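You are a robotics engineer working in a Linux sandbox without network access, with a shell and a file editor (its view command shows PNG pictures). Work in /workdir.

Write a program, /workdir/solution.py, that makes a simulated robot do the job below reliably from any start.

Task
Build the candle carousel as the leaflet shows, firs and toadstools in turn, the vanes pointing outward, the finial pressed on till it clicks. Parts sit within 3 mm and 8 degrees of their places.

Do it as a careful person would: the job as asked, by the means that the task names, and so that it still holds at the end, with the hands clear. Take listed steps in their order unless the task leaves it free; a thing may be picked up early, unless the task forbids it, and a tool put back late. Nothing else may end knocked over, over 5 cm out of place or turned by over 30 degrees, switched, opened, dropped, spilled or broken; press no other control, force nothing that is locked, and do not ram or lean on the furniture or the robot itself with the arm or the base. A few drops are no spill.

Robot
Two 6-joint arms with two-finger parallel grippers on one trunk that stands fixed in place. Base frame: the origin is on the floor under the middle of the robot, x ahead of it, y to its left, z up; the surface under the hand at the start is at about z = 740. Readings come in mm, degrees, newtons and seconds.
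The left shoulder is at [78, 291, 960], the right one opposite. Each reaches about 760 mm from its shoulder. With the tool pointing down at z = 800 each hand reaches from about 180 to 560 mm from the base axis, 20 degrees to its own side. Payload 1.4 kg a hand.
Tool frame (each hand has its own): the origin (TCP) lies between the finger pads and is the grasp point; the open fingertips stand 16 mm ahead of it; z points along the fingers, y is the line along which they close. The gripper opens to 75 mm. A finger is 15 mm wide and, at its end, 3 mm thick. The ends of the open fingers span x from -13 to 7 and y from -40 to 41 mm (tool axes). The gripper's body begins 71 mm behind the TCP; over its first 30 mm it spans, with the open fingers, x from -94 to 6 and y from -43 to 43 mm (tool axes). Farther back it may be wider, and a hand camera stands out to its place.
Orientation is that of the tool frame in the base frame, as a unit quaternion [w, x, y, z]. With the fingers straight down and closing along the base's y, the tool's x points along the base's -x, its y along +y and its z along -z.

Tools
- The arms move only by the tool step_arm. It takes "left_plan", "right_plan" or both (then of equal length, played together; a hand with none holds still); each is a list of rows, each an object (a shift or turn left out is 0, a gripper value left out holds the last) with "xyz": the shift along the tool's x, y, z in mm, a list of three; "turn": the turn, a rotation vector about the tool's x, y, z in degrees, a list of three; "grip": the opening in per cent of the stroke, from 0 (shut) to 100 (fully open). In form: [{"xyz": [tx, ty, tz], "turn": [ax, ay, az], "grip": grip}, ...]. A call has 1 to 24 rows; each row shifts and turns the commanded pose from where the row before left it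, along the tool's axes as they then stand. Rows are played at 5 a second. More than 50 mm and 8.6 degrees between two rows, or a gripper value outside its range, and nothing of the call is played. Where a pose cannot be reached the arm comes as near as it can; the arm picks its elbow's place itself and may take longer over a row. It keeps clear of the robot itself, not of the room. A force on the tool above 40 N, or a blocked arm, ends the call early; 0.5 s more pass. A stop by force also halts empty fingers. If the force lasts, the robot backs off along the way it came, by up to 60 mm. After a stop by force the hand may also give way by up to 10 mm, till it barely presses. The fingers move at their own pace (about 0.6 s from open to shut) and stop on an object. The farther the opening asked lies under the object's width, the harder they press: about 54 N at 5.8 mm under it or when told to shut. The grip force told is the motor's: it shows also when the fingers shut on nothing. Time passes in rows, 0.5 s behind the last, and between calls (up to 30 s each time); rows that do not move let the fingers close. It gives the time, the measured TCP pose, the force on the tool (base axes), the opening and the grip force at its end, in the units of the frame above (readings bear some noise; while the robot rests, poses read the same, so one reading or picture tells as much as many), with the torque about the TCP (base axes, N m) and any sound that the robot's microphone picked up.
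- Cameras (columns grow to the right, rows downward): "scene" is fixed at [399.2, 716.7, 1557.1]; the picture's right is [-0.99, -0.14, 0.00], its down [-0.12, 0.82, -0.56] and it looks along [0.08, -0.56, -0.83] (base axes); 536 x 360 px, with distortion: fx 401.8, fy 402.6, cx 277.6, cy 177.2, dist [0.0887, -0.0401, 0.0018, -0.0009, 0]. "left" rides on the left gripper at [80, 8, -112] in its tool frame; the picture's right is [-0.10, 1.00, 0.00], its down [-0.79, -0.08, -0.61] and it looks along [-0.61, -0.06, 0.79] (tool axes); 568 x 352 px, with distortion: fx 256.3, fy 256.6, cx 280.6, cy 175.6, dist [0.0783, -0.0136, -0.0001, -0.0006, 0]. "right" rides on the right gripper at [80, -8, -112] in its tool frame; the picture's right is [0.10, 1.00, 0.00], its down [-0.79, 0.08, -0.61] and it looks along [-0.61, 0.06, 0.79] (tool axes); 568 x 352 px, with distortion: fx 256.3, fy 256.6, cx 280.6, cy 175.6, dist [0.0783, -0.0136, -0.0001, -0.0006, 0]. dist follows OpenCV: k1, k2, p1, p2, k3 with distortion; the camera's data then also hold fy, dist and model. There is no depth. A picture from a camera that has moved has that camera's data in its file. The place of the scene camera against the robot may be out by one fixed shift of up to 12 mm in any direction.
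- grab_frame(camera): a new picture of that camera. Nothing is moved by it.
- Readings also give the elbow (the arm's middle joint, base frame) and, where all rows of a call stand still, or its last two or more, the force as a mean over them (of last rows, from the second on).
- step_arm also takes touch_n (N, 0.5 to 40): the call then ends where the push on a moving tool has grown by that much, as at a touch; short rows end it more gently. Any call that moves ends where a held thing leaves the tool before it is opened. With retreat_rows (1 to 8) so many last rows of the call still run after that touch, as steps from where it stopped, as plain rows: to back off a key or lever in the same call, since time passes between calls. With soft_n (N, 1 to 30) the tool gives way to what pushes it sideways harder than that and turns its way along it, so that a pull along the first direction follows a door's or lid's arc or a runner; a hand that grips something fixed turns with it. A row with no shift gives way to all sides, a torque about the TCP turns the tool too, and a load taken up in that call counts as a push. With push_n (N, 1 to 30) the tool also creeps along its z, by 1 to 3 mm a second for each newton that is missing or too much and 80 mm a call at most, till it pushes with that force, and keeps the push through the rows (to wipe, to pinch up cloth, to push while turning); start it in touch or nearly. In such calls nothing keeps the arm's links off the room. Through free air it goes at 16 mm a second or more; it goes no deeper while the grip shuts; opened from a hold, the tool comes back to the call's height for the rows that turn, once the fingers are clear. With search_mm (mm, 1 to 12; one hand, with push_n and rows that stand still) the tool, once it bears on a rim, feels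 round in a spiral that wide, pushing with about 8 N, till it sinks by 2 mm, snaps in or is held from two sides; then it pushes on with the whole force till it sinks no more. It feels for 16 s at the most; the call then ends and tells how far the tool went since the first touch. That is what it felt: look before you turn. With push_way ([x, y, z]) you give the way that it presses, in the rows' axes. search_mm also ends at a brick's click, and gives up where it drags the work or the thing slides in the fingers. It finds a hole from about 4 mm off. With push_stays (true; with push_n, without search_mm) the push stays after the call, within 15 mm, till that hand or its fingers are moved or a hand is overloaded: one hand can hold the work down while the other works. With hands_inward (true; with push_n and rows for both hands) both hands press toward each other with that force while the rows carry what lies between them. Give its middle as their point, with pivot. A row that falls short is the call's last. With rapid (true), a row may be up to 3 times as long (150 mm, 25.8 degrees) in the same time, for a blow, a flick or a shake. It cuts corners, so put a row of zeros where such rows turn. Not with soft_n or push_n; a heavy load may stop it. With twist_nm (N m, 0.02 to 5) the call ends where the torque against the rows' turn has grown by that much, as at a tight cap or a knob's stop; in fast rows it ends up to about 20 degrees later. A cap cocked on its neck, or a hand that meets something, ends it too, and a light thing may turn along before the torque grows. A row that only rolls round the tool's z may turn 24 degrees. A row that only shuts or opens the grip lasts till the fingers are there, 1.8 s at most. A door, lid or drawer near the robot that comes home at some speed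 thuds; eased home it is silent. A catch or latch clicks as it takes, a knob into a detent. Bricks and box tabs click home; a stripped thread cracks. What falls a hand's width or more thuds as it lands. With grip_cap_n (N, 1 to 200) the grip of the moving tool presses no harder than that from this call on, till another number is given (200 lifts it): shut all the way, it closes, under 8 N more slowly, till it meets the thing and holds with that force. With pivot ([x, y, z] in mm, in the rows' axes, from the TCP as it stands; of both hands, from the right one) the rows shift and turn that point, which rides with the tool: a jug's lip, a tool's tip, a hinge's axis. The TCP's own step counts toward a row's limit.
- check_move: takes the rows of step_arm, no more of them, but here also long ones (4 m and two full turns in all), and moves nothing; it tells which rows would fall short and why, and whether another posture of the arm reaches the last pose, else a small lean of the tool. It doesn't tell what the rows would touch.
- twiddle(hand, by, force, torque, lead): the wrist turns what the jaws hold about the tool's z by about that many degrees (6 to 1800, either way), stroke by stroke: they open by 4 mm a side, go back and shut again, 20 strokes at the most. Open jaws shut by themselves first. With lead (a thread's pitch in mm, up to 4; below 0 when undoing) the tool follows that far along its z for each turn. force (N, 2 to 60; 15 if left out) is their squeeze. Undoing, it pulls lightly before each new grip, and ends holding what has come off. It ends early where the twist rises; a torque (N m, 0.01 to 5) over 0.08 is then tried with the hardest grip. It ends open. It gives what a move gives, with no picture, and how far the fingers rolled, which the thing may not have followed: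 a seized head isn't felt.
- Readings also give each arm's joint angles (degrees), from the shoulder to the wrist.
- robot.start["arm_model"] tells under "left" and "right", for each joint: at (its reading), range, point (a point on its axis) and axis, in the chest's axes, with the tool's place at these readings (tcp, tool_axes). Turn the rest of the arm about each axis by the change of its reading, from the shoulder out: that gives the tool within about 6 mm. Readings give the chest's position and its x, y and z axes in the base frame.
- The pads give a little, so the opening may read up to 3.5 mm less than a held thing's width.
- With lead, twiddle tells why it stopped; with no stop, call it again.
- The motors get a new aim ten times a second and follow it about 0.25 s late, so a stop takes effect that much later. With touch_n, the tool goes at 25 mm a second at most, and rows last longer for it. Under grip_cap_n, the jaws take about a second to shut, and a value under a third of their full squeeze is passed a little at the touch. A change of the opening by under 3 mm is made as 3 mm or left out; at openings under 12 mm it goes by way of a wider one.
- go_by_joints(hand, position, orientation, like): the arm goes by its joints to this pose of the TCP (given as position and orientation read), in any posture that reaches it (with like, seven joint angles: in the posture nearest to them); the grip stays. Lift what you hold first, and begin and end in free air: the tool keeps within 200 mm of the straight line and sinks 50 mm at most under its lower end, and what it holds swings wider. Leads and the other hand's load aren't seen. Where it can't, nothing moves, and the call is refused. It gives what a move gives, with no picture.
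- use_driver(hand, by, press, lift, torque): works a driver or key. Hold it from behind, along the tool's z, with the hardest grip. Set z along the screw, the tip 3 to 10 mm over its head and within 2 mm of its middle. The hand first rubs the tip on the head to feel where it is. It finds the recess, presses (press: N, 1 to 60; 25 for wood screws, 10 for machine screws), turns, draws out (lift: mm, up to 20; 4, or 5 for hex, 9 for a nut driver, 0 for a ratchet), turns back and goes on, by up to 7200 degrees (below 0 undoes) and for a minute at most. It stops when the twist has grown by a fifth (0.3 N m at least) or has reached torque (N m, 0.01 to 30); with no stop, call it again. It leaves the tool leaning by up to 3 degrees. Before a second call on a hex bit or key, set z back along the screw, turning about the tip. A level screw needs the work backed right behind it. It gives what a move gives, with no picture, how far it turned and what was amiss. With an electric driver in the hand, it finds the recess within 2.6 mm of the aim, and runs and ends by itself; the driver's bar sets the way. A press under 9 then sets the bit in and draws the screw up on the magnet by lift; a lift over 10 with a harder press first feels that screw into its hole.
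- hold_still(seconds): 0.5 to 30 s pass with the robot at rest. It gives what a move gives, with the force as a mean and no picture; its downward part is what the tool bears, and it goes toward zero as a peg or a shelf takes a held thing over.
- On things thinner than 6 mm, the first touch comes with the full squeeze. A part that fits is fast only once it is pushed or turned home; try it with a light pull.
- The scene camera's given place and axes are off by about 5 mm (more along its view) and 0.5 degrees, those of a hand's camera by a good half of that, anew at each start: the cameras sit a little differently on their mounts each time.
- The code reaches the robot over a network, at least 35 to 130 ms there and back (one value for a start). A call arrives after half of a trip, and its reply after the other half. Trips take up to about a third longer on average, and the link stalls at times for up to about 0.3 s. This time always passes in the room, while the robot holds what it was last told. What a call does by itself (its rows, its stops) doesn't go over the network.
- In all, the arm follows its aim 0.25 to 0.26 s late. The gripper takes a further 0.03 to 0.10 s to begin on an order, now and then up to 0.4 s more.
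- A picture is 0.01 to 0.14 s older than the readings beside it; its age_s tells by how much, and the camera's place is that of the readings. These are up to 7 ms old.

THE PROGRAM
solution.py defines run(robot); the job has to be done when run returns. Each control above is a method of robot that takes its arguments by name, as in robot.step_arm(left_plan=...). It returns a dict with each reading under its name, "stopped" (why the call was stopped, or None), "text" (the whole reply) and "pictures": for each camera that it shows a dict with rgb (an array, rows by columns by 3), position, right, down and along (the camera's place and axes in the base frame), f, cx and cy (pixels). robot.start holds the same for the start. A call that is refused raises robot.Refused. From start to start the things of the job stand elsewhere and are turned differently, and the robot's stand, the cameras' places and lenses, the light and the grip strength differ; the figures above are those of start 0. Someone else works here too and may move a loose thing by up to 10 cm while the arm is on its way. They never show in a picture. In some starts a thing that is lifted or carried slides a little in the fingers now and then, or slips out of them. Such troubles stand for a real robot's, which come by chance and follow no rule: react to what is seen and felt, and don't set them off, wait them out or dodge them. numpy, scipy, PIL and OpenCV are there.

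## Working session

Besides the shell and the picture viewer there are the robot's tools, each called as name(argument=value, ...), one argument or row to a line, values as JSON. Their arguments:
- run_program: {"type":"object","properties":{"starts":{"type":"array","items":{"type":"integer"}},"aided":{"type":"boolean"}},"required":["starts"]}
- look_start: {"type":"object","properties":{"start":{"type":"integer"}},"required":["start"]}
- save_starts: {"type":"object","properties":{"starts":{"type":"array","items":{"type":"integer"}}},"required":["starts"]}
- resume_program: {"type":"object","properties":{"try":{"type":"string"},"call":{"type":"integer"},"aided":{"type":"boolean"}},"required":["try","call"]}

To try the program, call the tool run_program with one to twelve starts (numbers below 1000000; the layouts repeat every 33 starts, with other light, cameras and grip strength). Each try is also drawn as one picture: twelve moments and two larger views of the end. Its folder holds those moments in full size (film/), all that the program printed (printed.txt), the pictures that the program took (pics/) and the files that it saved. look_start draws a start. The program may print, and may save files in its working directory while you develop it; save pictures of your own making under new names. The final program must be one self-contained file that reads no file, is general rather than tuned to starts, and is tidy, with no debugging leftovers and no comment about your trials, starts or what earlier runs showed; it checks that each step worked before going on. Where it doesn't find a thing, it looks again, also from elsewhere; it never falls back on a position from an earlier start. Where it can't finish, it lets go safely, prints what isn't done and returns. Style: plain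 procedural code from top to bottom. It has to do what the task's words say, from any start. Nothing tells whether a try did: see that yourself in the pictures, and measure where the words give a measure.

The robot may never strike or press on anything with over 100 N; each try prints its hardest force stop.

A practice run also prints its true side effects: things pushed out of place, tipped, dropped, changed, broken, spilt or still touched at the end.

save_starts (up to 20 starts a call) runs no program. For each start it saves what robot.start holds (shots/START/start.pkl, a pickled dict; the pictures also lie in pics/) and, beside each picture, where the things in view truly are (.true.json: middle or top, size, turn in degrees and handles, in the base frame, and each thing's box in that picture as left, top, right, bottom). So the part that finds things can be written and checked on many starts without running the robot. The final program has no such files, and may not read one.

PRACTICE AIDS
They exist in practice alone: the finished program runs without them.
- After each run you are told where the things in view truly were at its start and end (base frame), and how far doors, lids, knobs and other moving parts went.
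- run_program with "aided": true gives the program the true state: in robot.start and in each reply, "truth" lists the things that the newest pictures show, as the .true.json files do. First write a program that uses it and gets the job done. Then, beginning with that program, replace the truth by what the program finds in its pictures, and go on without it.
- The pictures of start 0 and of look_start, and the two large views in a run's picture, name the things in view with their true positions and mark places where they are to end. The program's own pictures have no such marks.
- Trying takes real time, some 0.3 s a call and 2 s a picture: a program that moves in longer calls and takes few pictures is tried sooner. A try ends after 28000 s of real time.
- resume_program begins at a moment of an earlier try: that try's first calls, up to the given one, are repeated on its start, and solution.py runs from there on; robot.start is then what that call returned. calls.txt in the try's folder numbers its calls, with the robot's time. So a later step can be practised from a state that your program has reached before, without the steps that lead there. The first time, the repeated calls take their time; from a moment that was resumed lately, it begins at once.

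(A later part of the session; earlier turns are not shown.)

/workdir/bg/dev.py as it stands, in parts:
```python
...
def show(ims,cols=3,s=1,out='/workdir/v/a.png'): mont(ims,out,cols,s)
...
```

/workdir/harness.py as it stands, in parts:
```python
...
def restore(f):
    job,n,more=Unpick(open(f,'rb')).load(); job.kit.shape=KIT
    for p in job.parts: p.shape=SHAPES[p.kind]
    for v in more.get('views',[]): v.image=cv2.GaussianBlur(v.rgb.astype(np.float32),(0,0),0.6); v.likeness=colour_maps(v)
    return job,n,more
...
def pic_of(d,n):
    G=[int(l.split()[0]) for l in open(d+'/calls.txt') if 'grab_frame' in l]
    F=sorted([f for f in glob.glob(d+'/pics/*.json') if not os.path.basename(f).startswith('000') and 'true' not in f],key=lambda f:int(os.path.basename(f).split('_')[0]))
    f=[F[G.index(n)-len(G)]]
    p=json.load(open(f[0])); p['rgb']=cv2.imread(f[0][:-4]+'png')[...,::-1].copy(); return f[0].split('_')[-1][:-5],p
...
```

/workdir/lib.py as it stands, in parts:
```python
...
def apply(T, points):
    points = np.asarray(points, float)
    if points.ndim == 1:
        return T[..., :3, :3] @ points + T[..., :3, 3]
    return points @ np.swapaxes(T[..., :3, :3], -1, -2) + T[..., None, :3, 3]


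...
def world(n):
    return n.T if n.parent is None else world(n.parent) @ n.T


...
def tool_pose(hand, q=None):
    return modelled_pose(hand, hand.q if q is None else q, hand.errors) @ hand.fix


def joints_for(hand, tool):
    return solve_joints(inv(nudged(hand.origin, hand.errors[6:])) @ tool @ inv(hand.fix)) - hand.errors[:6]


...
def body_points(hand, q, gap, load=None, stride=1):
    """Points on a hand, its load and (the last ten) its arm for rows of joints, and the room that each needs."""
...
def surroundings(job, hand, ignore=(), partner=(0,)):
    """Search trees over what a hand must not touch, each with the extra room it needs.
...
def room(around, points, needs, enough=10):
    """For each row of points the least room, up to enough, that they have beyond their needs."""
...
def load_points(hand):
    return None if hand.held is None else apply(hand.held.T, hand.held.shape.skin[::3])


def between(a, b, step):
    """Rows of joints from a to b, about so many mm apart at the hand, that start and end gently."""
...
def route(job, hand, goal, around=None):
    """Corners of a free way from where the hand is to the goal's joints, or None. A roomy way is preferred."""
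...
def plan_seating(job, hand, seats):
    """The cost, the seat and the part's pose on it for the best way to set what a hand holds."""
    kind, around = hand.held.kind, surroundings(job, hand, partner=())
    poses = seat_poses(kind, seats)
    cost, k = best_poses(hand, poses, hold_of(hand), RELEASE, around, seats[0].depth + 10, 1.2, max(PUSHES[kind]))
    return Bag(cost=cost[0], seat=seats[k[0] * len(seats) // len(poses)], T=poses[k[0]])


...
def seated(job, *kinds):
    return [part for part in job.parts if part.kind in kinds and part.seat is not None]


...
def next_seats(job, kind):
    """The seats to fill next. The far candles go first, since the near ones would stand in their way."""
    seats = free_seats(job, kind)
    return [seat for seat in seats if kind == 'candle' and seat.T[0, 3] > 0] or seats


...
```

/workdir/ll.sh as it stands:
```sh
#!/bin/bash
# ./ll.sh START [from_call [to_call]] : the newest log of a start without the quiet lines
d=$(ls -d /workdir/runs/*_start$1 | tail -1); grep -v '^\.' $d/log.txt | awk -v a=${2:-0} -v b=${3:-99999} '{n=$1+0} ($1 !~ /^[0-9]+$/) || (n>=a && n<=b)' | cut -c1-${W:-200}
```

```bash
cd /workdir && cat dev.py mont.py; sed -n 1,3p runs/026_start107/calls.txt; awk '$1>=927 && $1<=952' runs/026_start107/texts.txt | cut -c1-150; awk '$2>=927 && $2<=947' runs/026_start107/log.txt | grep '^\.' | cut -c1-150
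```

```text
"""Development helpers: recording, replaying, drawing."""
import pickle,glob,os,time,sys,json
import lib
from lib import *
from mont import mont
np.set_printoptions(precision=2,suppress=True,linewidth=170)
class Rec:
    """Wraps a robot (or replays a record first) and logs all calls."""
    def __init__(s,robot=None,replay=None,upto=None,out='rec.pkl'):
        s.robot=robot; s.log=[]; s.old=[]; s.t=0
        if replay:
            R=load(replay); s.start=R[0]; s.old=R[1:][:upto]
        else: s.start=robot.start
        s.f=open(out,'wb') if robot else None
        if s.f: pickle.dump(s.start,s.f)
        s.Refused=robot.Refused if robot else type('Refused',(Exception,),{})
    def __getattr__(s,name):
        def call(**kw):
            n=len(s.log)
            if n<len(s.old):
                nm,k,r=s.old[n]
                if nm!=name: raise EOFError(f'replay diverged at {n}: {nm} vs {name}')
            elif s.robot is None: raise EOFError('end of record')
            else:
                t=time.time()
                try: r=getattr(s.robot,name)(**kw)
                except s.Refused as e: r=('refused',str(e))
                s.t+=time.time()-t
            s.log.append((name,kw,r))
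            if s.f: pickle.dump(s.log[-1],s.f); s.f.flush()
            if isinstance(r,tuple): raise s.Refused(r[1])
            return r
        return call
def rundir(x):
    if isinstance(x,str) and os.path.isdir(x): return x
    D=sorted(glob.glob('/workdir/runs/*_start*'),key=lambda s:int(os.path.basename(s).split('_')[0]))
    return D[x] if x<0 else [d for d in D if int(os.path.basename(d).split('_')[0])==x][0]
def load(x=-1):
    R=[]
    with open(rundir(x)+'/rec.pkl','rb') as f:
        while True:
            try: R.append(pickle.load(f))
            except (EOFError,pickle.UnpicklingError): return R
def draw(v,bodies,scene=None,s=2,col=(0,255,255),img=None,flip=True):
    im=cv2.resize(cv2.cvtColor(v.rgb,cv2.COLOR_RGB2BGR),None,fx=s,fy=s,interpolation=cv2.INTER_CUBIC) if img is None else img
    for b in bodies:
        c=contour(v,b,bodies if scene is None else scene,3/s)
        for p in np.round((c.uv+.5)*s-.5).astype(int): im[p[1],p[0]]=col
    return im[::-1,::-1].copy() if flip else im
def crop(v,p,r=40,size=300,bodies=(),scene=None,gain=1):
    s=size/(2*r); c=pixels(v,np.array(p,float))
    M=np.array([[-s,0,size/2+s*c[0]],[0,-s,size/2+s*c[1]]])
    im=cv2.warpAffine(cv2.cvtColor(v.rgb,cv2.COLOR_RGB2BGR),M,(size,size),flags=cv2.INTER_CUBIC); im=np.uint8(np.clip(im*float(gain),0,255))
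    for b in bodies:
        for q in np.round(np.c_[contour(v,b,bodies if scene is None else scene,1).uv,np.ones(len(contour(v,b,bodies if scene is None else scene,1).uv))]@M.T).astype(int):
            if (q>=0).all() and (q<size).all(): im[q[1],q[0]]=(0,255,255)
    return im
def show(ims,cols=3,s=1,out='/workdir/v/a.png'): mont(ims,out,cols,s)
def replay_survey(x):
    R=Rec(replay=rundir(x)); job=new_job(R); V=[]
    for name,kw,r in R.old:
        if name=='step_arm': record(job,r)
        elif name=='grab_frame':
            job.robot=Bag(grab_frame=lambda camera:r); v=look(job,job.hands[kw['camera']=='right']); v.truth=r.get('truth'); V.append(v)
    return job,V
KINDS={'spindle turntable':'turntable','fir figure':'fir','toadstool figure':'toadstool','turned pillar':'pillar','top beam':'beam','small candle':'candle','fan hub':'hub','fan vane':'vane','glitter finial':'finial'}
def kit_true(truth):
    c=sorted([t['centre'] for t in truth if t['name']=='small candle'],key=lambda c:c[1]); c=np.array(c); d=c[-1]-c[0]
    return frame((*c.mean(0)[:2],749))@spin(np.degrees(np.arctan2(-d[0],d[1])))@at(163.3,0)
def truth_parts(truth,K=None):
    K=kit_true(truth) if K is None else K; P=[]
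    for t in truth:
        k=KINDS[t['name']]; sh=SHAPES[k]
        P.append(node(inv(K)@frame(t['centre'])@spin(t['yaw'])@frame(-sh.middle),shape=sh,kind=k,steady=False,tilt=t['tilt'],views=[]))
    return P
def layout_truth(s):
    T={}
    for c in ['scene','left','right']:
        for t in json.load(open(f'/workdir/shots/{s%33}/pics/000_{c}.true.json'))['things']: T[(t['name'],tuple(t['centre']))]=t
    return list(T.values())
def fake_job(s):
    st=pickle.load(open(f'/workdir/shots/{s}/start.pkl','rb')); job=new_job(Bag(start=st)); tr=layout_truth(s); K=kit_true(tr)
    job.parts=truth_parts(tr); job.stand.T=inv(K); job.leaflet=leaflet_on(block(200, (-380, 380), TABLE_Z), X)
    for h in job.hands: h.origin=inv(K)@h.foot; h.q=h.aim=REST*(h.side,1,1,1,1,1)
    return job
def describe(g): 
    z=g.T[:3,2]; return f'at{apply(g.T,(0,0,0))} w{g.width} tilt{angle(z,-UP):.0f}'
def motions(x):
    """(hand, aims of the rows, reading before, reading after) of each step_arm call"""
    R=load(x); job=new_job(Bag(start=R[0])); aim={h.name:links(h.q)[-1] for h in job.hands}; out=[]
    for name,kw,r in R[1:]:
        if name!='step_arm' or isinstance(r,tuple): continue
        for h in job.hands:
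            if h.name+'_plan' in kw:
                P=[aim[h.name]]
                for row in kw[h.name+'_plan']: P.append(P[-1]@frame(row.get('xyz',(0,0,0)))@turn(row.get('turn',(0,0,0))))
                aim[h.name]=P[-1]; q=h.q; record(job,r); out.append((h.name,solve_joints(np.array(P)),q,h.q))
    return out
def cache_survey(d):
    s=int(d.split('start')[-1]); job,V=replay_survey(d); job.robot=None
    for v in V: v.image=None; v.likeness=None
    pickle.dump((job,V),open(f'/workdir/ds/{s%33}.pkl','wb'))
def survey_of(s):
    job,V=pickle.load(open(f'/workdir/ds/{s%33}.pkl','rb')); job.kit.shape=KIT; job.leaflet=leaflet_on(block(170, (-380, 380), TABLE_Z), X)
    for v in V: v.image=cv2.GaussianBlur(v.rgb.astype(np.float32),(0,0),0.6); v.likeness=colour_maps(v)
    job.views=[v for v in V if v.found]; return job
import sys, cv2, numpy as np
def mont(files,out,cols=2,s=1.0):
    ims=[cv2.imread(f) if isinstance(f,str) else f for f in files]
    ims=[cv2.resize(i,None,fx=s,fy=s,interpolation=cv2.INTER_CUBIC) for i in ims]
    h=max(i.shape[0] for i in ims); w=max(i.shape[1] for i in ims)
    rows=(len(ims)+cols-1)//cols
    M=np.zeros((rows*h,cols*w,3),np.uint8)
    for k,i in enumerate(ims):
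        M[k//cols*h:k//cols*h+i.shape[0],k%cols*w:k%cols*w+i.shape[1]]=i
    cv2.imwrite(out,M)
if __name__=='__main__':
    mont(sys.argv[4:],sys.argv[1],int(sys.argv[2]),float(sys.argv[3]))
1 1.6 s step_arm
2 3.2 s step_arm
3 5.4 s step_arm
928 step_arm ('right_plan', 24) 1789.2 44.6 27.0 [3.0, -1.8, 0.4] [0.9, 1.1, 1.5] []
929 step_arm ('right_plan', 2) 1790.2 44.6 27.0 [3.1, -0.8, 0.4] [1.2, 0.3, 0.7] []
930 step_arm ('left_plan', 1) 1791.3 33.5 27.0 [-0.2, -0.9, -0.6] [1.7, 0.8, 0.9] []
931 step_arm ('left_plan', 24) 1800.8 33.5 27.0 [0.7, -0.3, 0.6] [0.9, 1.2, 1.6] []
932 step_arm ('left_plan', 14) 1804.2 33.5 27.0 [2.5, -2.4, -2.2] [1.2, -0.5, 1.0] []
934 step_arm ('left_plan', 2) 1805.4 33.5 27.0 [-0.6, -0.4, 1.2] [0.6, 0.3, 1.0] []
935 step_arm ('left_plan', 24) 1810.8 33.5 27.0 [-7.9, 5.3, 2.6] [1.2, 0.0, 0.4] []
937 step_arm ('left_plan', 4) 1812.4 33.5 27.0 [0.9, -0.9, 0.1] [1.0, -0.8, 1.0] []
938 step_arm ('left_plan', 24) 1817.8 33.1 27.0 [-7.6, 3.6, 5.6] [1.6, 0.6, -0.1] []
940 step_arm ('left_plan', 4) 1819.4 33.5 27.0 [4.5, -2.6, 0.6] [0.5, 0.9, 0.2] []
941 step_arm ('left_plan', 24) 1824.8 32.8 27.0 [-13.1, 3.8, 9.7] [0.7, 0.2, -0.1] []
943 step_arm ('left_plan', 5) 1826.7 33.1 27.0 [-1.7, -1.0, 2.0] [-0.1, 0.3, 0.4] []
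944 step_arm ('left_plan', 24) 1832.1 32.8 27.0 [-14.4, 4.1, 11.7] [0.6, -0.9, -0.6] []
946 step_arm ('left_plan', 24) 1848.2 33.5 27.0 [4.6, -4.0, 1.7] [0.7, -0.5, -0.5] []
947 step_arm ('left_plan', 24) 1853.8 33.5 27.0 [1.9, 0.9, 1.6] [0.8, 0.4, 0.3] ['heard: thud']
948 step_arm ('left_plan', 2) 1854.8 33.5 27.0 [1.2, -0.2, 1.6] [0.9, -0.6, 0.4] []
949 step_arm ('right_plan', 1) 1855.9 33.5 15.8 [0.2, 0.4, 1.6] [-0.6, -0.8, 0.2] []
950 step_arm ('right_plan', 21) 1860.8 33.5 15.8 [0.1, -1.4, 0.9] [-3.0, -0.2, 1.4] []
952 step_arm ('right_plan', 2) 1862.1 33.5 15.8 [1.5, -0.3, 0.7] [-0.4, -0.8, 1.1] []
. 927 look right [((0.76), 634)] [-1.1 -0.1 -0.4 0.1 -0.2 -0. ]
. 927 spin hub 0.0 [0.55] 0.55
. 933 look left [((0.66), 910)] [-3.1 -2.1 -1.5 -0.6 0.8 -0.2]
. 936 look left [((0.62), 623)] [-0.2 -0.7 1.5 -0.1 -0. -0.1]
. 936 reach [6.2 5.2 -10.2]
. 939 look left [((0.64), 657)] [-0.2 -0.3 1. -0. -0. -0.1]
. 939 reach [4.9 6.1 -12.5]
. 942 look left [((0.65), 677)] [-0.6 -0.4 0.6 0.1 0.1 -0. ]
. 942 reach [-5.3 -6.5 -10. ]
. 945 look left [((0.63), 646)] [0. -0.2 0.5 0. 0. 0. ]
. 945 reach [-1.5 -6.8 -7.9]
```

```bash
cd /workdir && export OMP_NUM_THREADS=1 OPENBLAS_NUM_THREADS=1 && cat > t.py <<'E'
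from harness import *
d='/workdir/runs/026_start107'
ims=[cv2.imread(d+'/film/09_1682s.png'),cv2.imread(d+'/film/10_2075s.png')]
for n in (933,936,945,951):
    name,p=pic_of(d,n); ims.append(p['rgb'][::-1,::-1,::-1].copy())
show(ims,2,1)
E
python3 t.py
```

```text
(no output)
```

View /workdir/v/a.png

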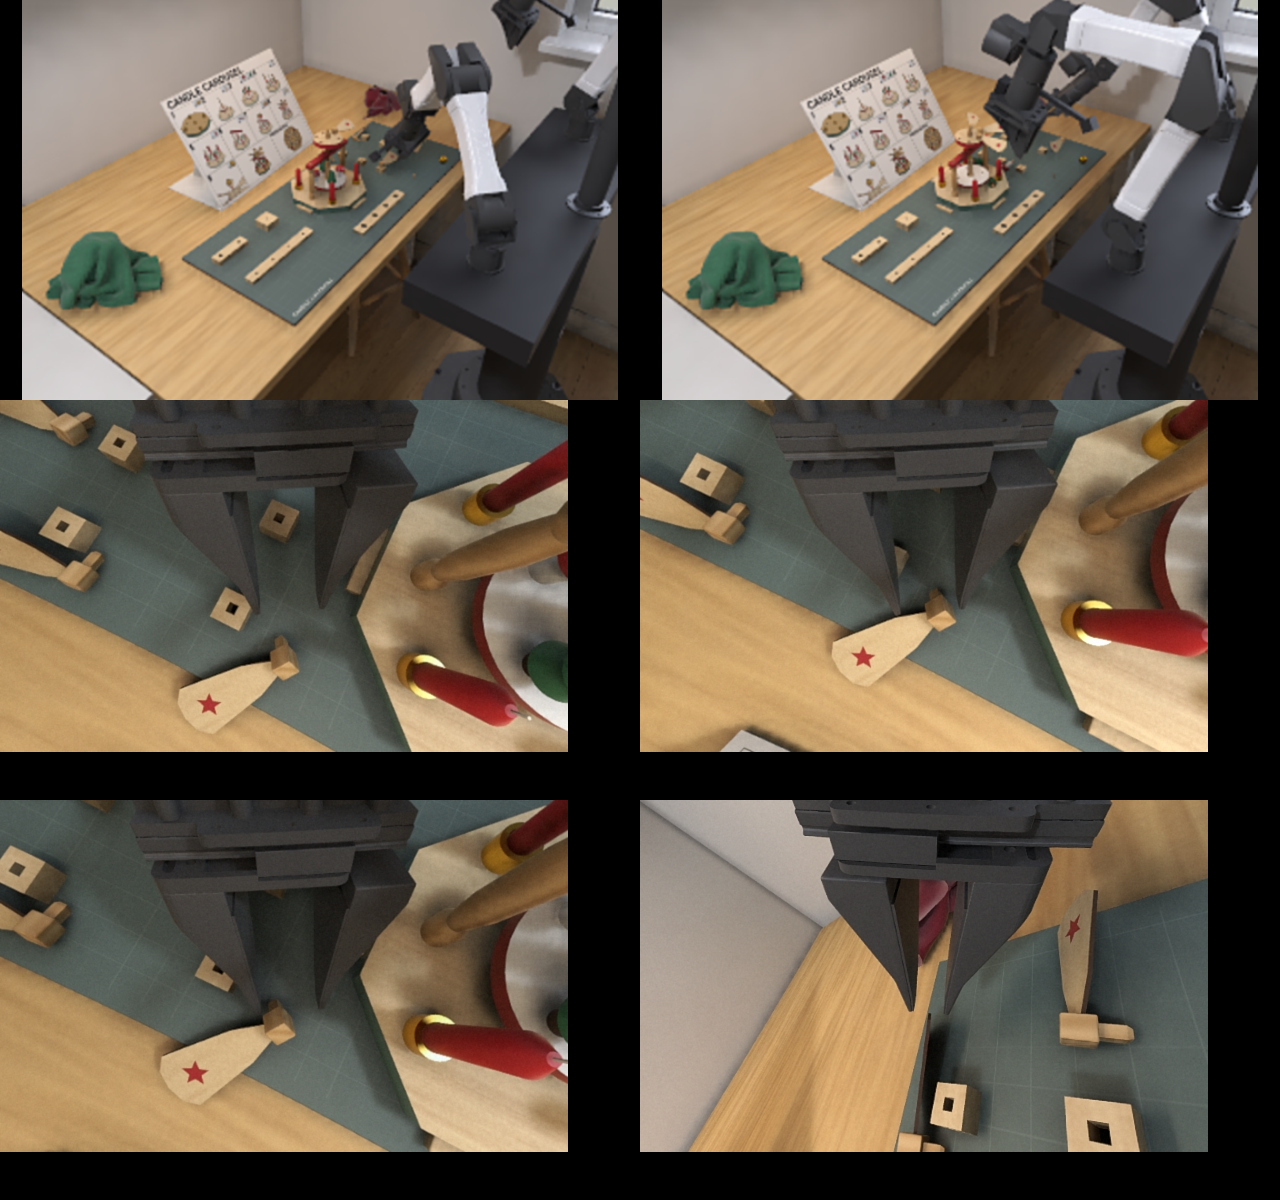

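```bash
cd /workdir && export OMP_NUM_THREADS=1 OPENBLAS_NUM_THREADS=1 && cat > t.py <<'E'
from harness import *
d='/workdir/runs/026_start107'
job,n,_=restore(d+'/ck0945.pkl'); h=job.hands[0]
print(h.q,h.aim,tool_pose(h)[:3], tool_pose(h,h.aim)[:3,3])
around=surroundings(job,h)
def sp(q):
    P,N=body_points(h,q,h.gap); r=room(around,P,N,15)
    w=[]
    for p in P:
        dd=around[0].tree.query(p)[0]-N; k=dd.argmin(); w.append((k if k<len(GRIPPER) else 'arm',GRIPPER[k,:3].round() if k<len(GRIPPER) else k-len(GRIPPER),p[k].round(),dd[k].round(1)))
    return r,w
print(sp(h.q[None]))
for k in range(2):
    t=time.time(); c=route(job,h,REST*(1,1,1,1,1,1)); print(time.time()-t,np.array(c))
    path=np.array([q for a,b in zip([h.q,*c],c) for q in between(a,b,36)]); r,w=sp(path)
    for q,a,b in list(zip(path,r,w))[::2]: print(tool_pose(h,q)[:3,3].round(),a.round(1),b[1:])
    break
E
python3 t.py
```

```text
[-36.85  72.7  -41.24  41.69  27.02 112.02] [-35.35  76.67 -41.01  34.2   25.5  113.13] [[   0.74    0.51    0.44   61.6 ]
 [   0.46   -0.86    0.23 -126.51]
 [   0.49    0.03   -0.87   17.38]] [  75.17 -121.78  -16.04]
(array([-3.39]), [(np.int64(1182), array([-97., -14., -56.]), array([ -50., -158.,   17.]), np.float64(-3.4))])
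0.9901118278503418 [[-36.09  69.46 -39.59  43.04  22.78 112.53]
 [-38.41  68.58 -38.98  39.46  30.65 113.25]
 [-42.92  66.62 -36.98  38.87  38.43 112.78]
 [-47.61  70.73 -61.1   66.69  39.77 106.22]
 [ 10.89 -19.6   -1.96  80.65   4.19 -15.44]
 [ 17.07 -10.14  -2.75  82.02  -9.3    9.5 ]
 [  9.11 -12.26   3.86  78.48  -0.14  -1.04]
 [ 10.93 -16.49   8.31  76.41  -1.04  -0.31]
 [  8.   -18.    12.    75.     0.     0.  ]]
[  59. -128.   31.] 7.6 (array([  5., -52., -90.]), array([  0., -96., 111.]), np.float64(7.6))
[  65. -140.   55.] 15.0 (array([  5., -52., -98.]), array([  -7., -115.,  136.]), np.float64(15.4))
[  47. -165.   79.] 15.0 (array([  6., -52., -75.]), array([ -18., -138.,  138.]), np.float64(32.2))
[  34. -183.  110.] 15.0 (array([  6., -28., -55.]), array([ -14., -158.,  156.]), np.float64(48.8))
[  15. -195.  143.] 15.0 (array([  8., -13., -29.]), array([ -10., -176.,  171.]), np.float64(67.6))
[  17. -191.  147.] 15.0 (array([  8., -13., -29.]), array([  -9., -171.,  174.]), np.float64(63.6))
[  21. -177.  157.] 15.0 (array([ 7., -4.,  3.]), array([  16., -156.,  159.]), np.float64(50.1))
[  25. -156.  174.] 15.0 (array([ 7., -3., 11.]), array([  24., -133.,  168.]), np.float64(30.7))
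[  29. -127.  195.] 15.0 (array([-5., -2., 14.]), array([  21., -112.,  178.]), np.float64(15.6))
[ 29. -92. 218.] 15.0 (array([-5., -2., 14.]), array([ 20., -80., 200.]), np.float64(29.3))
[ 25. -52. 243.] 15.0 (array([-5., -2., 14.]), array([ 14., -45., 224.]), np.float64(48.7))
[ 14. -11. 268.] 15.0 (array([-5., -2., 14.]), array([  3.,  -8., 247.]), np.float64(60.3))
[ -4.  30. 291.] 15.0 (array([-5., -2., 14.]), array([-14.,  29., 270.]), np.float64(89.2))
[-28.  69. 313.] 15.0 (array([-5., -2., 14.]), array([-36.,  63., 291.]), np.float64(127.1))
[-58. 102. 331.] 15.0 (array([-5., -2., 14.]), array([-63.,  93., 310.]), np.float64(163.4))
[-90. 130. 345.] 15.0 (array([-5., -2., 14.]), array([-92., 117., 326.]), np.float64(196.2))
[-124.  150.  357.] 15.0 (array([-5., -2., 14.]), array([-122.,  136.,  339.]), np.float64(226.7))
[-156.  165.  365.] 15.0 (array([-5., -2., 14.]), array([-150.,  149.,  349.]), np.float64(253.6))
[-186.  173.  370.] 15.0 (array([-5., -2., 14.]), array([-176.,  157.,  356.]), np.float64(276.3))
[-211.  177.  373.] 15.0 (array([ 8., -2., 14.]), array([-210.,  161.,  355.]), np.float64(289.3))
[-231.  178.  374.] 15.0 (array([ 8., -0., 14.]), array([-236.,  195.,  360.]), np.float64(279.9))
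[-246.  178.  375.] 15.0 (array([ 8., -0., 14.]), array([-252.,  193.,  359.]), np.float64(272.3))
[-255.  178.  375.] 15.0 (array([ 8., -0., 14.]), array([-261.,  192.,  359.]), np.float64(267.8))
[-258.  177.  375.] 15.0 (array([ 8., -0., 14.]), array([-265.,  191.,  359.]), np.float64(266.3))
[-253.  179.  367.] 15.0 (array([ 8., -0., 14.]), array([-259.,  194.,  351.]), np.float64(261.3))
[-244.  184.  352.] 15.0 (array([ 8., -0., 14.]), array([-248.,  198.,  336.]), np.float64(253.0))
[-238.  186.  345.] 15.0 (array([ 8., -0., 14.]), array([-241.,  201.,  328.]), np.float64(249.2))
[-242.  171.  323.] 15.0 (array([ 8., -0., 14.]), array([-247.,  187.,  308.]), np.float64(229.1))
[-259.  166.  307.] 15.0 (array([ 8., -0., 14.]), array([-263.,  182.,  292.]), np.float64(207.1))
```

```bash
cd /workdir && W=200 ./ll.sh 124 725 775; awk '$1>=745 && $1<=760' runs/026_start124/texts.txt | cut -c1-150
```

```text
 726 line_up [-0.1 -1.7 3.7] [0.3 0.4 -2.1]
 729 entry [0.2 0.5 -2.7] [-0.3 0.3 0.7]
 733 pushed 3 [-0.1 0.3 -0.3 -0.4 0.3 -0.8] [-0.6 -1.5 2.3] False [37. 33. -11. 45. -15. -55.]
 739 left vane 0.59 330 [-0.3 -0.3 0.2 -0.6 2.6 -0.2] [([0.23, -1.52, 137.81, 2.18, 2.06, -87.78])]
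 739 -- 1124s cpu240 487MB 14 seated
 739 fetch vane right 6 11.0 5 at[5. 0. 31.16] w11.6 tilt30 [69. -200. 14.] 0 34
 744 before vane 0.75 172 True [-0.8 0.3 -0.3 1. -0.1 2. ]
 744 weak vane 0.44 184
 753 reached vane 0.6 [0.4 -0.4 -0.8]
 756 hold vane [(0.24)] 60 12.2 [-0.4 0.8 0.3 1. 0.7 -4.1]
 756 find_held [(0.21), (0.22), (0.53), (0.69), (0.44), (0.3), (0.54)] [0.9 -1.1 -1.8 -2.7 1.5 7.2]
 756 -- 1147s cpu245 487MB 14 seated
 757 hold vane [(0.71)] 62 12.2 [-0.1 0.1 0.5 0.6 -1. 0.5]
 757 deliver vane right 13.5 13.5 None
 758 STOP right stopped in row 17 (right hand): the held thing left the tool; the commanded pose is now the measured one ['heard: thud, thud, thud, thud', 'stopped in row 17 (right hand): the held thi
 759 SETBACK the right hand did not get to its goal
 759 -- 1157s cpu246 487MB 14 seated
 760 look right [((0.15), 1405), ((0.16), 2622)] [0. 0. 0. 0. 0. 0.]
 760 hold vane [(0.05)] 7 0.0 [-0.6 -0.3 -0.4 0. -0.1 0.3]
 760 SETBACK the vane is not in the right hand
 760 -- 1158s cpu246 487MB 14 seated
 763 look right [((0.11), 1329), ((0.13), 1847)] [0. 0. 0. 0. 0. 0.]
 765 look right [((0.17), 1528), ((0.17), 2040)] [0. 0. 0. 0. 0. 0.]
 767 look right [((0.12), 1238), ((0.2), 2389)] [0. 0. 0. 0. 0. 0.]
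 769 look right [((0.09), 990), ((0.1), 2216)] [0. 0. 0. 0. 0. 0.]
 769 -- 1169s cpu248 487MB 14 seated
 769 fetch vane left 7 36.0 360 at[59.39 -7.13 16.8 ] w2.0 tilt115 [-142. -288. 10.] 73 14
 774 look left [((0.04), 282), ((0.13), 491)] [0. 0. 0. 0. 0. 0.]
 774 before vane 0.07 92 False [-0.6 -0.7 -0.5 -0. 0.7 -0.7]
 774 weak finial 0.01 50
 774 weak vane 0.09 66
 774 SETBACK the vane is not where it was
 774 -- 1183s cpu255 487MB 14 seated
745 step_arm ('right_plan', 2) 1468.9 20.9 45.2 [0.5, 0.4, -0.1] [-3.7, 0.5, 0.4] []
746 step_arm ('right_plan', 24) 1474.3 20.9 45.2 [0.5, 0.7, -0.2] [-0.6, -0.7, 0.8] []
748 step_arm ('right_plan', 5) 1476.0 20.9 45.2 [-0.1, 0.5, 0.2] [-2.2, 0.3, -0.9] []
749 step_arm ('right_plan', 24) 1481.3 20.9 45.2 [1.1, -0.5, 0.5] [-1.8, -0.6, 0.8] []
751 step_arm ('right_plan', 6) 1483.2 20.9 45.2 [0.8, 0.4, 0.4] [0.8, 0.6, -1.2] []
752 step_arm ('right_plan', 24) 1488.6 20.9 45.2 [0.2, -0.3, 0.6] [-2.0, -0.4, 0.3] []
754 step_arm ('right_plan', 1) 1489.7 20.9 19.8 [1.1, 0.5, 0.5] [-1.4, -0.9, 1.3] []
755 step_arm ('right_plan', 10) 1492.2 20.9 12.2 [0.6, 0.6, -0.1] [4.6, 1.2, -7.2] []
758 step_arm ('right_plan', 24) 1497.7 20.9 0.0 [0.9, -0.3, 0.4] [1.7, 0.3, 1.1] ['heard: thud, thud, thud, thud', 'stopped in row 17 (right hand): th
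759 go_by_joints 1498.5 20.9 0.0 [-0.9, -0.5, 0.1] [-0.8, -0.2, -1.4] []
```

```bash
cd /workdir && W=200 ./ll.sh 110 590 845 | grep -v ' hold '
```

```text
 593 left candle 0.81 126 [-0.2 0.3 -0.2 -0. 0.4 0. ] []
 593 -- 828s cpu148 362MB 11 seated
 593 fetch beam left 10 9.0 123 at[-25. 0. 15.] w18 tilt0 [-148. 265. 4.] 0 34
 598 before beam 0.95 163 True [-0.6 0. 0.3 0.2 0.7 0. ]
 607 reached beam 0.6 [-0.3 -1.7 -1.7]
 610 -- 845s cpu150 362MB 11 seated
 611 deliver beam left 7.0 7.0 None
 615 spin turntable 0.0 [0.24 0.44 0.44 0.44] 0.44
 615 SETBACK the beam has slid, or its seat has turned away
 615 -- 852s cpu151 362MB 11 seated
 616 deliver beam left 19.5 19.5 None
 617 SETBACK the left hand did not get to its goal
 617 -- 855s cpu152 362MB 11 seated
 618 deliver beam left 43.4 43.4 (30, 'at[16.96 -0. -2.25] w18 tilt130')
 623 look left [((0.0), 0), ((0.0), 0)] [0. 0. 0. 0. 0. 0.]
 627 look left [((0.0), 0), ((0.0), 0)] [0. 0. 0. 0. 0. 0.]
 628 reached beam 1 [-0.8 0.3 -0.7]
 629 look left [((0.0), 0), ((0.0), 0)] [0. 0. 0. 0. 0. 0.]
 635 look left [((0.0), 0), ((0.0), 0)] [0. 0. 0. 0. 0. 0.]
 638 -- 879s cpu156 362MB 11 seated
 639 deliver beam right 2.0 2.0 None
 644 spin turntable 0.0 [0.27 0.28 0.28 0.28] 0.27
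 667 line_up [-1.1 -1. -1.6] [-0.9 0.1 4. ] [0.5 -0.5 4. ] [0.9 -0.2 0.6] [0.4 -1.9 -2. ] [-1. -1. -4.5] [0.5 0.1 2.7]
 670 entry [0.2 -0. -4.9] [-1.3 0.6 -0.3]
 680 line_up [-0.7 -3.5 3.4] [0.2 0.2 2.5] [-0.4 0.1 -3.2]
 683 entry [-0.4 0.1 -3. ] [1.2 0.6 0. ]
 687 pushed 3 [1.6 2.5 0.4 0. -0.2 0.3] [-0.4 -0.8 4.8] False [33. 54. -31. 35. 42. -45.]
 693 left beam 0.85 362 [0.2 0.3 0.1 -0.1 -0.6 -0.3] []
 693 -- 956s cpu162 362MB 12 seated
 693 fetch hub left 0 0.0 14 at[2.39 -0. 39.58] w12 tilt20 [-177. -158. 24.] 0 18
 697 before hub 0.86 353 True [-0.1 -0.3 -0.5 -0.1 -0.1 -0.1]
 709 reached hub 0 [-0.9 0.8 -2.1]
 712 -- 978s cpu166 362MB 12 seated
 713 deliver hub left 0.2 0.2 None
 729 line_up [-6.9 2. 0.2] [0.5 -0.8 -0. ] [-0.2 0. -2.6]
 732 entry [-0.4 0.1 -4.6] [1.8 -1.2 0. ]
 736 pushed 3 [-1.2 1.6 0.3 0.5 0.5 0.1] [-2. 1.7 -0.6] False [-29. 38. -25. 54. -1. 4.]
 742 left hub 0.79 530 [-0.8 0.7 -0.3 -0.6 -0.6 0.1] []
 745 -- 1018s cpu169 362MB 13 seated
 745 fetch vane right 7 9.0 141 at[62. -3.41 27.39] w36.0 tilt25 [3. -201. 15.] 0 14
 750 before vane 0.85 189 True [-0.3 0.3 0.1 1.7 -0. 1. ]
 753 reached vane 1 [0.6 0.6 -1.3]
 756 -- 1034s cpu173 362MB 13 seated
 757 deliver vane right 1.4 1.4 None
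 770 line_up [-0.2 -2.1 -0.9] [-1. 0.6 3.1] [0.3 -0.7 1.8]
 773 entry [0.3 -0.3 -4.1] [1.2 0.3 0.6]
 777 pushed 3 [0.2 0.4 -0.2 -0.3 0.1 -0.3] [-0.3 0.3 2.9] False [42. 44. -28. 56. -16. -51.]
 783 left vane 0.73 340 [0.1 -0.3 0.4 -2.2 -1.5 -0.1] [([-0.03, -0.58, 137.66, -0.53, -3.56, 150.2 ])]
 783 -- 1070s cpu177 362MB 14 seated
 783 fetch vane right 7 9.0 99 at[55.87 -2.19 24.8 ] w36.0 tilt54 [71. -302. 12.] 25 34
 787 before vane 0.74 222 True [-0. 0.5 -0.3 -0. -0.6 0.6]
 796 reached vane 0.6 [-0.2 0.6 0.2]
 799 -- 1085s cpu181 362MB 14 seated
 800 deliver vane right 0.9 0.9 None
 820 find_held [(0.51), (0.49), (0.36), (0.51), (0.51), (0.48)] [-0.5 0.3 1.1 0.1 -0.3 -0.4]
 824 line_up [-0.3 -3.8 2.4] [-1. -0.6 -2.7] [-0.5 1.6 0.1] [0.4 -0.2 4.4] [1.6 -1.1 -2. ] [-0.1 -0.7 1.9]
 827 entry [0.6 -0.4 -2.9] [0.6 0.1 0.2]
 831 look right [((0.0), 0), ((0.17), 302)] [0. 0. 0. 0. 0. 0.]
 831 pushed 3 [3. -2.4 -3.8 2.1 -1.5 -0.3] [-0.3 -0.1 3.2] False [33. 54. -33. 17. 15. 24.]
 833 SETBACK the vane does not go home
 833 -- 1135s cpu185 362MB 14 seated
 834 look right [((0.0), 0), ((0.05), 175)] [0. 0. 0. 0. 0. 0.]
 834 find_held [(0.26), (0.28), (0.3), (0.23), (0.33), (0.16), (0.25)] [-6. -1.9 6.5 2.2 3.6 4.1]
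 840 SETBACK it is not to be seen how the vane sits in the hand
 840 -- 1145s cpu186 362MB 14 seated
```

```bash
cd /workdir && export OMP_NUM_THREADS=1 OPENBLAS_NUM_THREADS=1 && cat > t.py <<'E'
from harness import *
d='/workdir/runs/026_start124'
ims=[]
for n in (744,753,756,760):
    name,p=pic_of(d,n); ims.append(p['rgb'][::-1,::-1,::-1].copy())
show(ims,2,1)
job,n,_=restore(d+'/ck0756.pkl'); h=job.hands[1]
print(h.q,h.aim,tool_pose(h)[:3], tool_pose(h,h.aim)[:3,3])
around=surroundings(job,h)
def sp(q):
    P,N=body_points(h,q,h.gap,load_points(h)); r=room(around,P,N,15)
    w=[]
    for p in P:
        dd=around[0].tree.query(p)[0]-N; k=dd.argmin(); w.append((k if k<len(GRIPPER) else 'arm',GRIPPER[k,:3].round() if k<len(GRIPPER) else k-len(GRIPPER),p[k].round(),dd[k].round(1)))
    return r,w
print(sp(h.q[None]))
seats=next_seats(job,'vane'); s=plan_seating(job,h,seats); print(s.cost,s.T[:3])
goal=joints_for(h, at(0, 0, s.seat.depth + 22) @ s.T @ inv(h.held.T)); print(goal,sp(goal[None]))
t=time.time(); c=route(job,h,goal); print(time.time()-t,np.array(c))
path=np.array([q for a,b in zip([h.q,*c],c) for q in between(a,b,36)]); r,w=sp(path)
for q,a,b in list(zip(path,r,w))[::1]: print(tool_pose(h,q)[:3,3].round(),a.round(1),b[1:])
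print([(p.kind,apply(world(p),(60,0,20)).round()) for p in seated(job,'vane')])
E
python3 t.py
```

```text
[  3.02  64.21 -28.78  52.37  29.83  93.02] [  2.82  60.63 -29.24  55.34  31.17  93.39] [[  -0.      1.     -0.01   68.32]
 [   0.87    0.01    0.5  -169.65]
 [   0.5    -0.01   -0.87   33.7 ]] [  71.04 -168.3    68.27]
(array([-0.26]), [('arm', np.int64(37), array([  66., -167.,   14.]), np.float64(-0.3))])
14.982341716974751 [[ -0.88  -0.47  -0.   -24.54]
 [  0.47  -0.88  -0.05  11.02]
 [  0.02  -0.04   1.   149.  ]]
[  52.25   42.8   -31.95   67.91  -25.5  -109.08] (array([15.]), [('arm', np.int64(18), array([-24.,   8., 184.]), np.float64(20.5))])
2.083228349685669 [[   3.02   31.33  -12.47   61.42   17.9    55.81]
 [  58.25   40.25  -30.14   71.5   -26.35 -102.5 ]
 [  52.25   42.8   -31.95   67.91  -25.5  -109.08]]
[  67. -171.   40.] -0.6 (np.int64(18), array([  68., -163.,   13.]), np.float64(-0.6))
[  63. -173.   56.] 13.9 (np.int64(14), array([  61., -166.,   29.]), np.float64(13.9))
[  55. -177.   79.] 15.0 (np.int64(14), array([  54., -171.,   52.]), np.float64(36.9))
[  44. -182.  105.] 15.0 (np.int64(18), array([  49., -176.,   78.]), np.float64(63.7))
[  31. -189.  131.] 15.0 (array([ 8.,  5., -4.]), array([  38., -180.,  140.]), np.float64(80.7))
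[  17. -195.  155.] 15.0 (array([ 8.,  3., 11.]), array([  21., -181.,  149.]), np.float64(75.5))
[   3. -201.  173.] 15.0 (array([ 8.,  3., 11.]), array([   7., -187.,  167.]), np.float64(79.3))
[  -7. -206.  185.] 15.0 (array([ 8.,  3., 11.]), array([  -3., -192.,  179.]), np.float64(85.8))
[ -10. -208.  189.] 15.0 (array([ 8.,  3., 11.]), array([  -7., -193.,  183.]), np.float64(88.9))
[ -11. -207.  189.] 15.0 (array([ 8.,  3., 11.]), array([  -8., -193.,  183.]), np.float64(88.6))
[ -11. -206.  189.] 15.0 (array([ 8.,  3., 11.]), array([  -8., -192.,  182.]), np.float64(87.7))
[ -12. -205.  188.] 15.0 (array([ 8.,  3., 11.]), array([ -10., -191.,  182.]), np.float64(86.2))
[ -14. -203.  188.] 15.0 (array([ 8.,  3., 11.]), array([ -12., -189.,  181.]), np.float64(84.3))
[ -16. -200.  186.] 15.0 (array([ 8.,  3., 11.]), array([ -14., -186.,  180.]), np.float64(82.0))
[ -18. -198.  185.] 15.0 (array([ 8.,  3., 11.]), array([ -17., -183.,  178.]), np.float64(79.5))
[ -20. -194.  184.] 15.0 (array([ 8.,  3., 11.]), array([ -20., -180.,  177.]), np.float64(76.9))
[ -23. -191.  183.] 15.0 (array([ 8.,  3., 11.]), array([ -23., -177.,  175.]), np.float64(74.4))
[ -25. -188.  181.] 15.0 (array([ 8.,  3., 11.]), array([ -27., -174.,  173.]), np.float64(71.7))
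[ -28. -184.  179.] 15.0 (array([ 8.,  3., 11.]), array([ -30., -170.,  171.]), np.float64(69.3))
[ -31. -180.  178.] 15.0 (array([ 0.,  2., 12.]), array([ -27., -170.,  169.]), np.float64(67.2))
[ -34. -176.  176.] 15.0 (array([-2.,  2., 12.]), array([ -29., -166.,  167.]), np.float64(64.2))
[ -36. -172.  175.] 15.0 (array([-4.,  2., 11.]), array([ -30., -163.,  166.]), np.float64(61.3))
[ -39. -168.  174.] 15.0 (array([-8.,  2.,  9.]), array([ -30., -159.,  167.]), np.float64(58.2))
[ -41. -164.  173.] 15.0 (array([-13.,   3.,   4.]), array([ -29., -155.,  172.]), np.float64(54.6))
[ -43. -160.  172.] 15.0 (array([-19.,   3.,  -2.]), array([ -26., -149.,  178.]), np.float64(50.4))
[ -45. -156.  172.] 15.0 (array([-19.,   3.,  -2.]), array([ -30., -143.,  177.]), np.float64(46.5))
[ -47. -152.  172.] 15.0 (array([-23.,   2.,  -6.]), array([ -29., -136.,  181.]), np.float64(43.2))
[ -48. -147.  172.] 15.0 (np.int64(147), array([ -13., -133.,  189.]), np.float64(40.5))
[ -48. -142.  172.] 15.0 (np.int64(168), array([   0., -130.,  189.]), np.float64(35.2))
[ -49. -137.  173.] 15.0 (np.int64(143), array([  -8., -124.,  184.]), np.float64(29.8))
[ -49. -131.  174.] 15.0 (np.int64(143), array([ -10., -113.,  185.]), np.float64(26.8))
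[ -49. -125.  176.] 15.0 (np.int64(88), array([ -26., -114.,  176.]), np.float64(26.9))
[ -49. -118.  178.] 15.0 (np.int64(88), array([ -27., -104.,  178.]), np.float64(26.2))
[ -49. -111.  180.] 15.0 (np.int64(14), array([ -39., -107.,  154.]), np.float64(26.0))
[ -49. -103.  183.] 15.0 (np.int64(14), array([-39., -99., 157.]), np.float64(24.5))
[-49. -95. 185.] 15.0 (np.int64(14), array([-39., -91., 159.]), np.float64(25.6))
[-49. -86. 188.] 15.0 (np.int64(14), array([-40., -82., 162.]), np.float64(27.3))
[-49. -77. 191.] 15.0 (np.int64(14), array([-40., -73., 165.]), np.float64(29.4))
[-50. -68. 194.] 15.0 (np.int64(14), array([-41., -64., 168.]), np.float64(31.4))
[-51. -58. 197.] 15.0 (np.int64(14), array([-43., -55., 171.]), np.float64(30.7))
[-52. -49. 200.] 15.0 (np.int64(14), array([-44., -45., 173.]), np.float64(26.5))
[-54. -40. 203.] 15.0 (np.int64(14), array([-46., -36., 176.]), np.float64(24.1))
[-56. -30. 205.] 15.0 (np.int64(14), array([-48., -27., 179.]), np.float64(23.8))
[-58. -21. 208.] 15.0 (np.int64(14), array([-50., -19., 181.]), np.float64(24.3))
[-61. -13. 210.] 15.0 (np.int64(14), array([-53., -11., 184.]), np.float64(26.6))
[-63.  -5. 213.] 15.0 (np.int64(14), array([-55.,  -3., 186.]), np.float64(29.1))
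[-66.   2. 215.] 15.0 (np.int64(14), array([-58.,   4., 188.]), np.float64(32.4))
[-68.   9. 216.] 15.0 (np.int64(14), array([-60.,  10., 190.]), np.float64(35.6))
[-70.  15. 218.] 15.0 (np.int64(14), array([-63.,  16., 191.]), np.float64(39.2))
[-72.  20. 219.] 15.0 (np.int64(14), array([-65.,  21., 192.]), np.float64(42.6))
[-74.  23. 220.] 15.0 (np.int64(14), array([-66.,  24., 193.]), np.float64(45.2))
[-75.  26. 221.] 15.0 (np.int64(14), array([-68.,  27., 194.]), np.float64(47.2))
[-76.  28. 221.] 15.0 (np.int64(14), array([-68.,  29., 194.]), np.float64(48.5))
[-76.  29. 221.] 15.0 (np.int64(14), array([-69.,  29., 194.]), np.float64(48.9))
[-64.  25. 219.] 15.0 (np.int64(14), array([-57.,  25., 192.]), np.float64(37.9))
[-42.  16. 214.] 15.0 (np.int64(14), array([-34.,  17., 187.]), np.float64(23.0))
[-30.  11. 211.] 15.0 (np.int64(18), array([-24.,   8., 184.]), np.float64(20.5))
[('vane', array([  3., -91., 162.]))]
```

View /workdir/v/a.png

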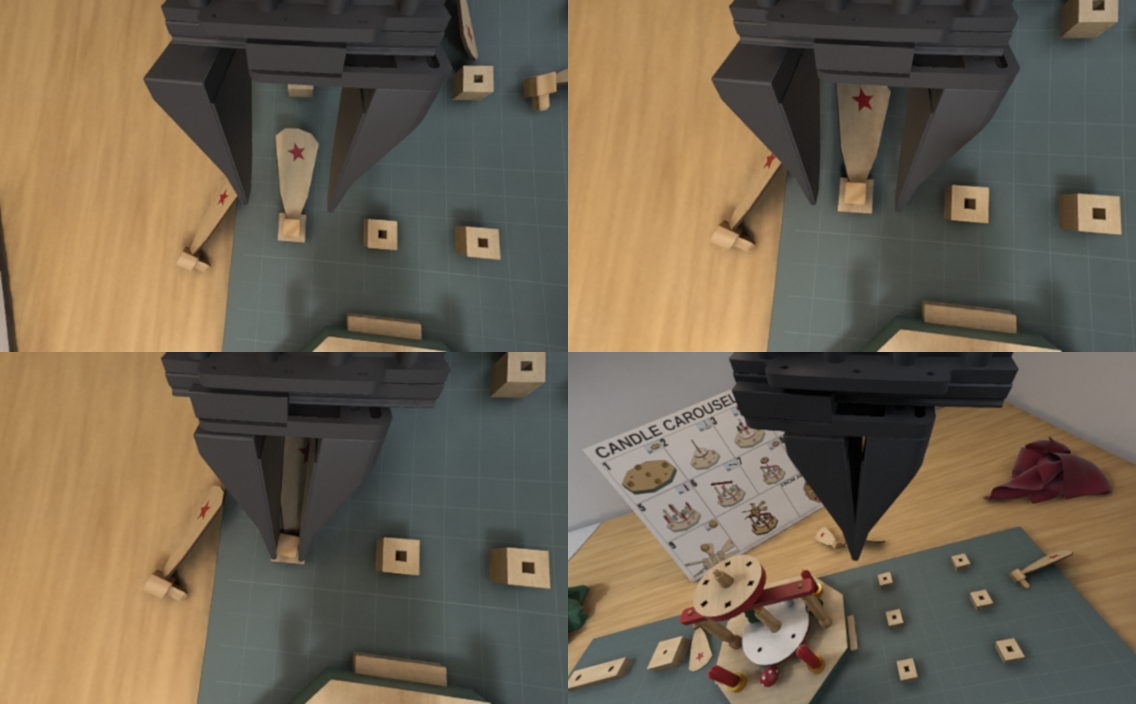

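```bash
cd /workdir && W=170 ./ll.sh 130 470 530 | grep -v ' hold '; W=170 ./ll.sh 130 740 790 | grep -v ' hold '; W=170 ./ll.sh 130 1005 1045; awk '$1>=1028 && $1<=1042' runs/026_start130/texts.txt | cut -c1-150
```

```text
 472 left candle 0.84 95 [0.4 -0.1 -0.6 0.1 0.1 0.4] []
 472 -- 741s cpu144 353MB 8 seated
 472 fetch candle left 2 14.0 98 at[-4.5 2.6 55. ] w13.8 tilt60 [-163. -75. 32.] 0 22
 476 before candle 0.88 75 True [0.3 -0.1 -0.1 -0.1 0. -0. ]
 485 reached candle 0.6 [-0.7 -1. 0. ]
 488 -- 776s cpu155 353MB 8 seated
 489 deliver candle left 21.0 21.0 None
 489 SETBACK the left hand did not get to its goal
 489 -- 777s cpu155 353MB 8 seated
 490 deliver candle left 34.6 34.6 None
 490 SETBACK the left hand did not get to its goal
 490 -- 780s cpu158 353MB 8 seated
 491 deliver candle left 49.7 49.7 None
 491 SETBACK the left hand did not get to its goal
 491 -- 784s cpu160 353MB 8 seated
 492 deliver candle left 63.3 63.3 None
 492 SETBACK the left hand did not get to its goal
 492 -- 788s cpu162 353MB 8 seated
 493 deliver candle left 77.1 77.1 None
 493 SETBACK the left hand did not get to its goal
 493 -- 791s cpu164 353MB 8 seated
 494 deliver candle left 87.7 87.7 None
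 494 SETBACK the left hand did not get to its goal
 494 -- 806s cpu175 353MB 8 seated
 495 deliver candle left 98.8 98.8 (85, 'at[-0.94 -1.63 11.32] w13.8 tilt110')
 499 look left [((0.0), 0), ((0.0), 0)] [0. 0. 0. 0. 0. 0.]
 500 look right [((0.0), 0), ((0.0), 0)] [0. 0. 0. 0. 0. 0.]
 503 look left [((0.0), 0), ((0.0), 0)] [0. 0. 0. 0. 0. 0.]
 504 look right [((0.0), 0), ((0.0), 0)] [0. 0. 0. 0. 0. 0.]
 507 look left [((0.0), 0), ((0.0), 0)] [0. 0. 0. 0. 0. 0.]
 508 look right [((0.0), 0), ((0.0), 0)] [0. 0. 0. 0. 0. 0.]
 511 look left [((0.0), 0), ((0.0), 0)] [0. 0. 0. 0. 0. 0.]
 512 look right [((0.0), 0), ((0.0), 0)] [0. 0. 0. 0. 0. 0.]
 512 reached candle 0.6 [0.1 1.9 0.2]
 513 look left [((0.0), 0), ((0.0), 0)] [0. 0. 0. 0. 0. 0.]
 514 look right [((0.0), 0), ((0.0), 0)] [0. 0. 0. 0. 0. 0.]
 519 look left [((0.0), 0), ((0.0), 0)] [0. 0. 0. 0. 0. 0.]
 520 look right [((0.0), 0), ((0.0), 0)] [0. 0. 0. 0. 0. 0.]
 521 -- 853s cpu186 353MB 8 seated
 522 look right [((0.0), 0), ((0.0), 0)] [0. 0. 0. 0. 0. 0.]
 522 deliver candle right inf inf (54, 'at[-4.33 2.5 60.66] w13.8 tilt30')
 527 look right [((0.0), 0), ((0.0), 0)] [0. 0. 0. 0. 0. 0.]
 743 look right [((0.0), 0), ((0.0), 0)] [0. 0. 0. 0. 0. 0.]
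 747 look right [((0.0), 0), ((0.0), 0)] [0. 0. 0. 0. 0. 0.]
 751 look right [((0.0), 0), ((0.0), 0)] [0. 0. 0. 0. 0. 0.]
 751 reached candle 0.8 [0.2 2.1 1. ]
 753 look right [((0.0), 0), ((0.0), 0)] [0. 0. 0. 0. 0. 0.]
 759 look right [((0.0), 0), ((0.0), 0)] [0. 0. 0. 0. 0. 0.]
 761 -- 1177s cpu266 353MB 8 seated
 762 deliver candle left inf inf None
 767 SETBACK the candle cannot be set from this grasp
 767 -- 1188s cpu268 353MB 8 seated
 775 -- 1194s cpu270 353MB 8 seated
 775 fetch candle left 3 66.0 41 at[-1.2 6.82 49. ] w13.8 tilt60 [-163. 25. 31.] 0 34
 779 before candle 0.72 76 True [-0.8 -0.1 -0.4 -0.1 -0.4 0. ]
 785 reached candle 0.8 [-0. 0.5 -0.1]
 788 -- 1305s cpu345 354MB 8 seated
 789 deliver candle left 21.7 21.7 None
 1006 look right [((0.0), 0), ((0.0), 43)] [0. 0. 0. 0. 0. 0.]
 1006 entry [0. -0.3 -4.1] [-0.4 0.2 0.9]
 1010 look right [((0.0), 12), ((0.0), 61)] [0. 0. 0. 0. 0. 0.]
 1010 pushed 3 [0.7 -0.9 0.6 -0.4 -0.2 0.1] [-0.3 0. 6.1] False [-14. 45. -23. 62. -10. -112.]
 1016 left beam 0.86 324 [0.3 -0.6 -0.1 0. -0.1 0. ] []
 1016 -- 1584s cpu387 354MB 12 seated
 1016 fetch hub left 0 1.0 16 at[1.2 3.29 39.06] w12 tilt30 [-195. -170. 24.] 0 22
 1021 before hub 0.77 360 True [0. -0. -0. -0.5 -0. 0. ]
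 1033 reached hub 0 [-2.6 -1. -2.4]
 1036 hold hub [(0.74)] 359 8.7 [1.4 -0.3 -0.3 2.9 -0.1 4.8]
 1036 find_held [(0.75), (0.74)] [1.4 -0.3 -0.4 3. -0.1 4.9]
 1036 -- 1605s cpu392 354MB 12 seated
 1037 hold hub [(0.74)] 357 8.7 [-0. 0. 0. -0. -0. -0.]
 1037 deliver hub left 0.2 0.2 None
 1039 STOP right stopped in row 1 (left hand): the held thing left the tool; the commanded pose is now the measured one ['stopped in row 1 (left hand): the held thing lef
 1043 hold hub [(0.09), (0.12)] 516 0.0 [-0.1 1.3 -0.4 4.8 -3.6 -2.6]
 1043 SETBACK the hub is not in the left hand
 1043 -- 1611s cpu392 354MB 12 seated
1028 step_arm ('left_plan', 5) 2094.2 33.9 22.4 [1.7, -1.9, -0.7] [0.1, -0.6, -0.5] []
1029 step_arm ('left_plan', 24) 2099.7 33.9 22.4 [-1.8, 2.2, 1.0] [0.2, 0.1, 0.1] []
1031 step_arm ('left_plan', 5) 2101.8 33.9 22.4 [2.2, -2.9, -0.4] [-0.2, 0.8, -0.5] []
1032 step_arm ('left_plan', 24) 2107.2 33.9 22.4 [-2.1, 2.4, 2.4] [-0.6, -0.2, -0.9] []
1034 step_arm ('left_plan', 1) 2108.6 9.0 22.4 [-1.5, 3.6, 3.1] [0.6, 0.5, -1.1] []
1035 step_arm ('left_plan', 10) 2111.3 8.7 22.4 [0.5, -1.2, -2.3] [0.3, 0.7, -0.1] []
1038 step_arm ('left_plan', 13) 2115.5 8.7 22.4 [-0.4, 0.7, -2.2] [0.2, 0.8, -0.9] []
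1039 step_arm ('right_plan', 24) 2116.3 0.0 22.4 [0.5, 0.3, -1.7] [0.5, 0.8, -0.6] ['stopped in row 1 (left hand): the held thing left the tool; the c
1040 go_by_joints 2117.1 0.0 22.4 [0.5, 0.0, -1.1] [-0.9, 0.1, -1.8] []
1041 step_arm ('right_plan', 21) 2122.0 0.0 22.4 [-0.5, -0.2, 0.4] [-3.0, -0.8, -2.1] []
```

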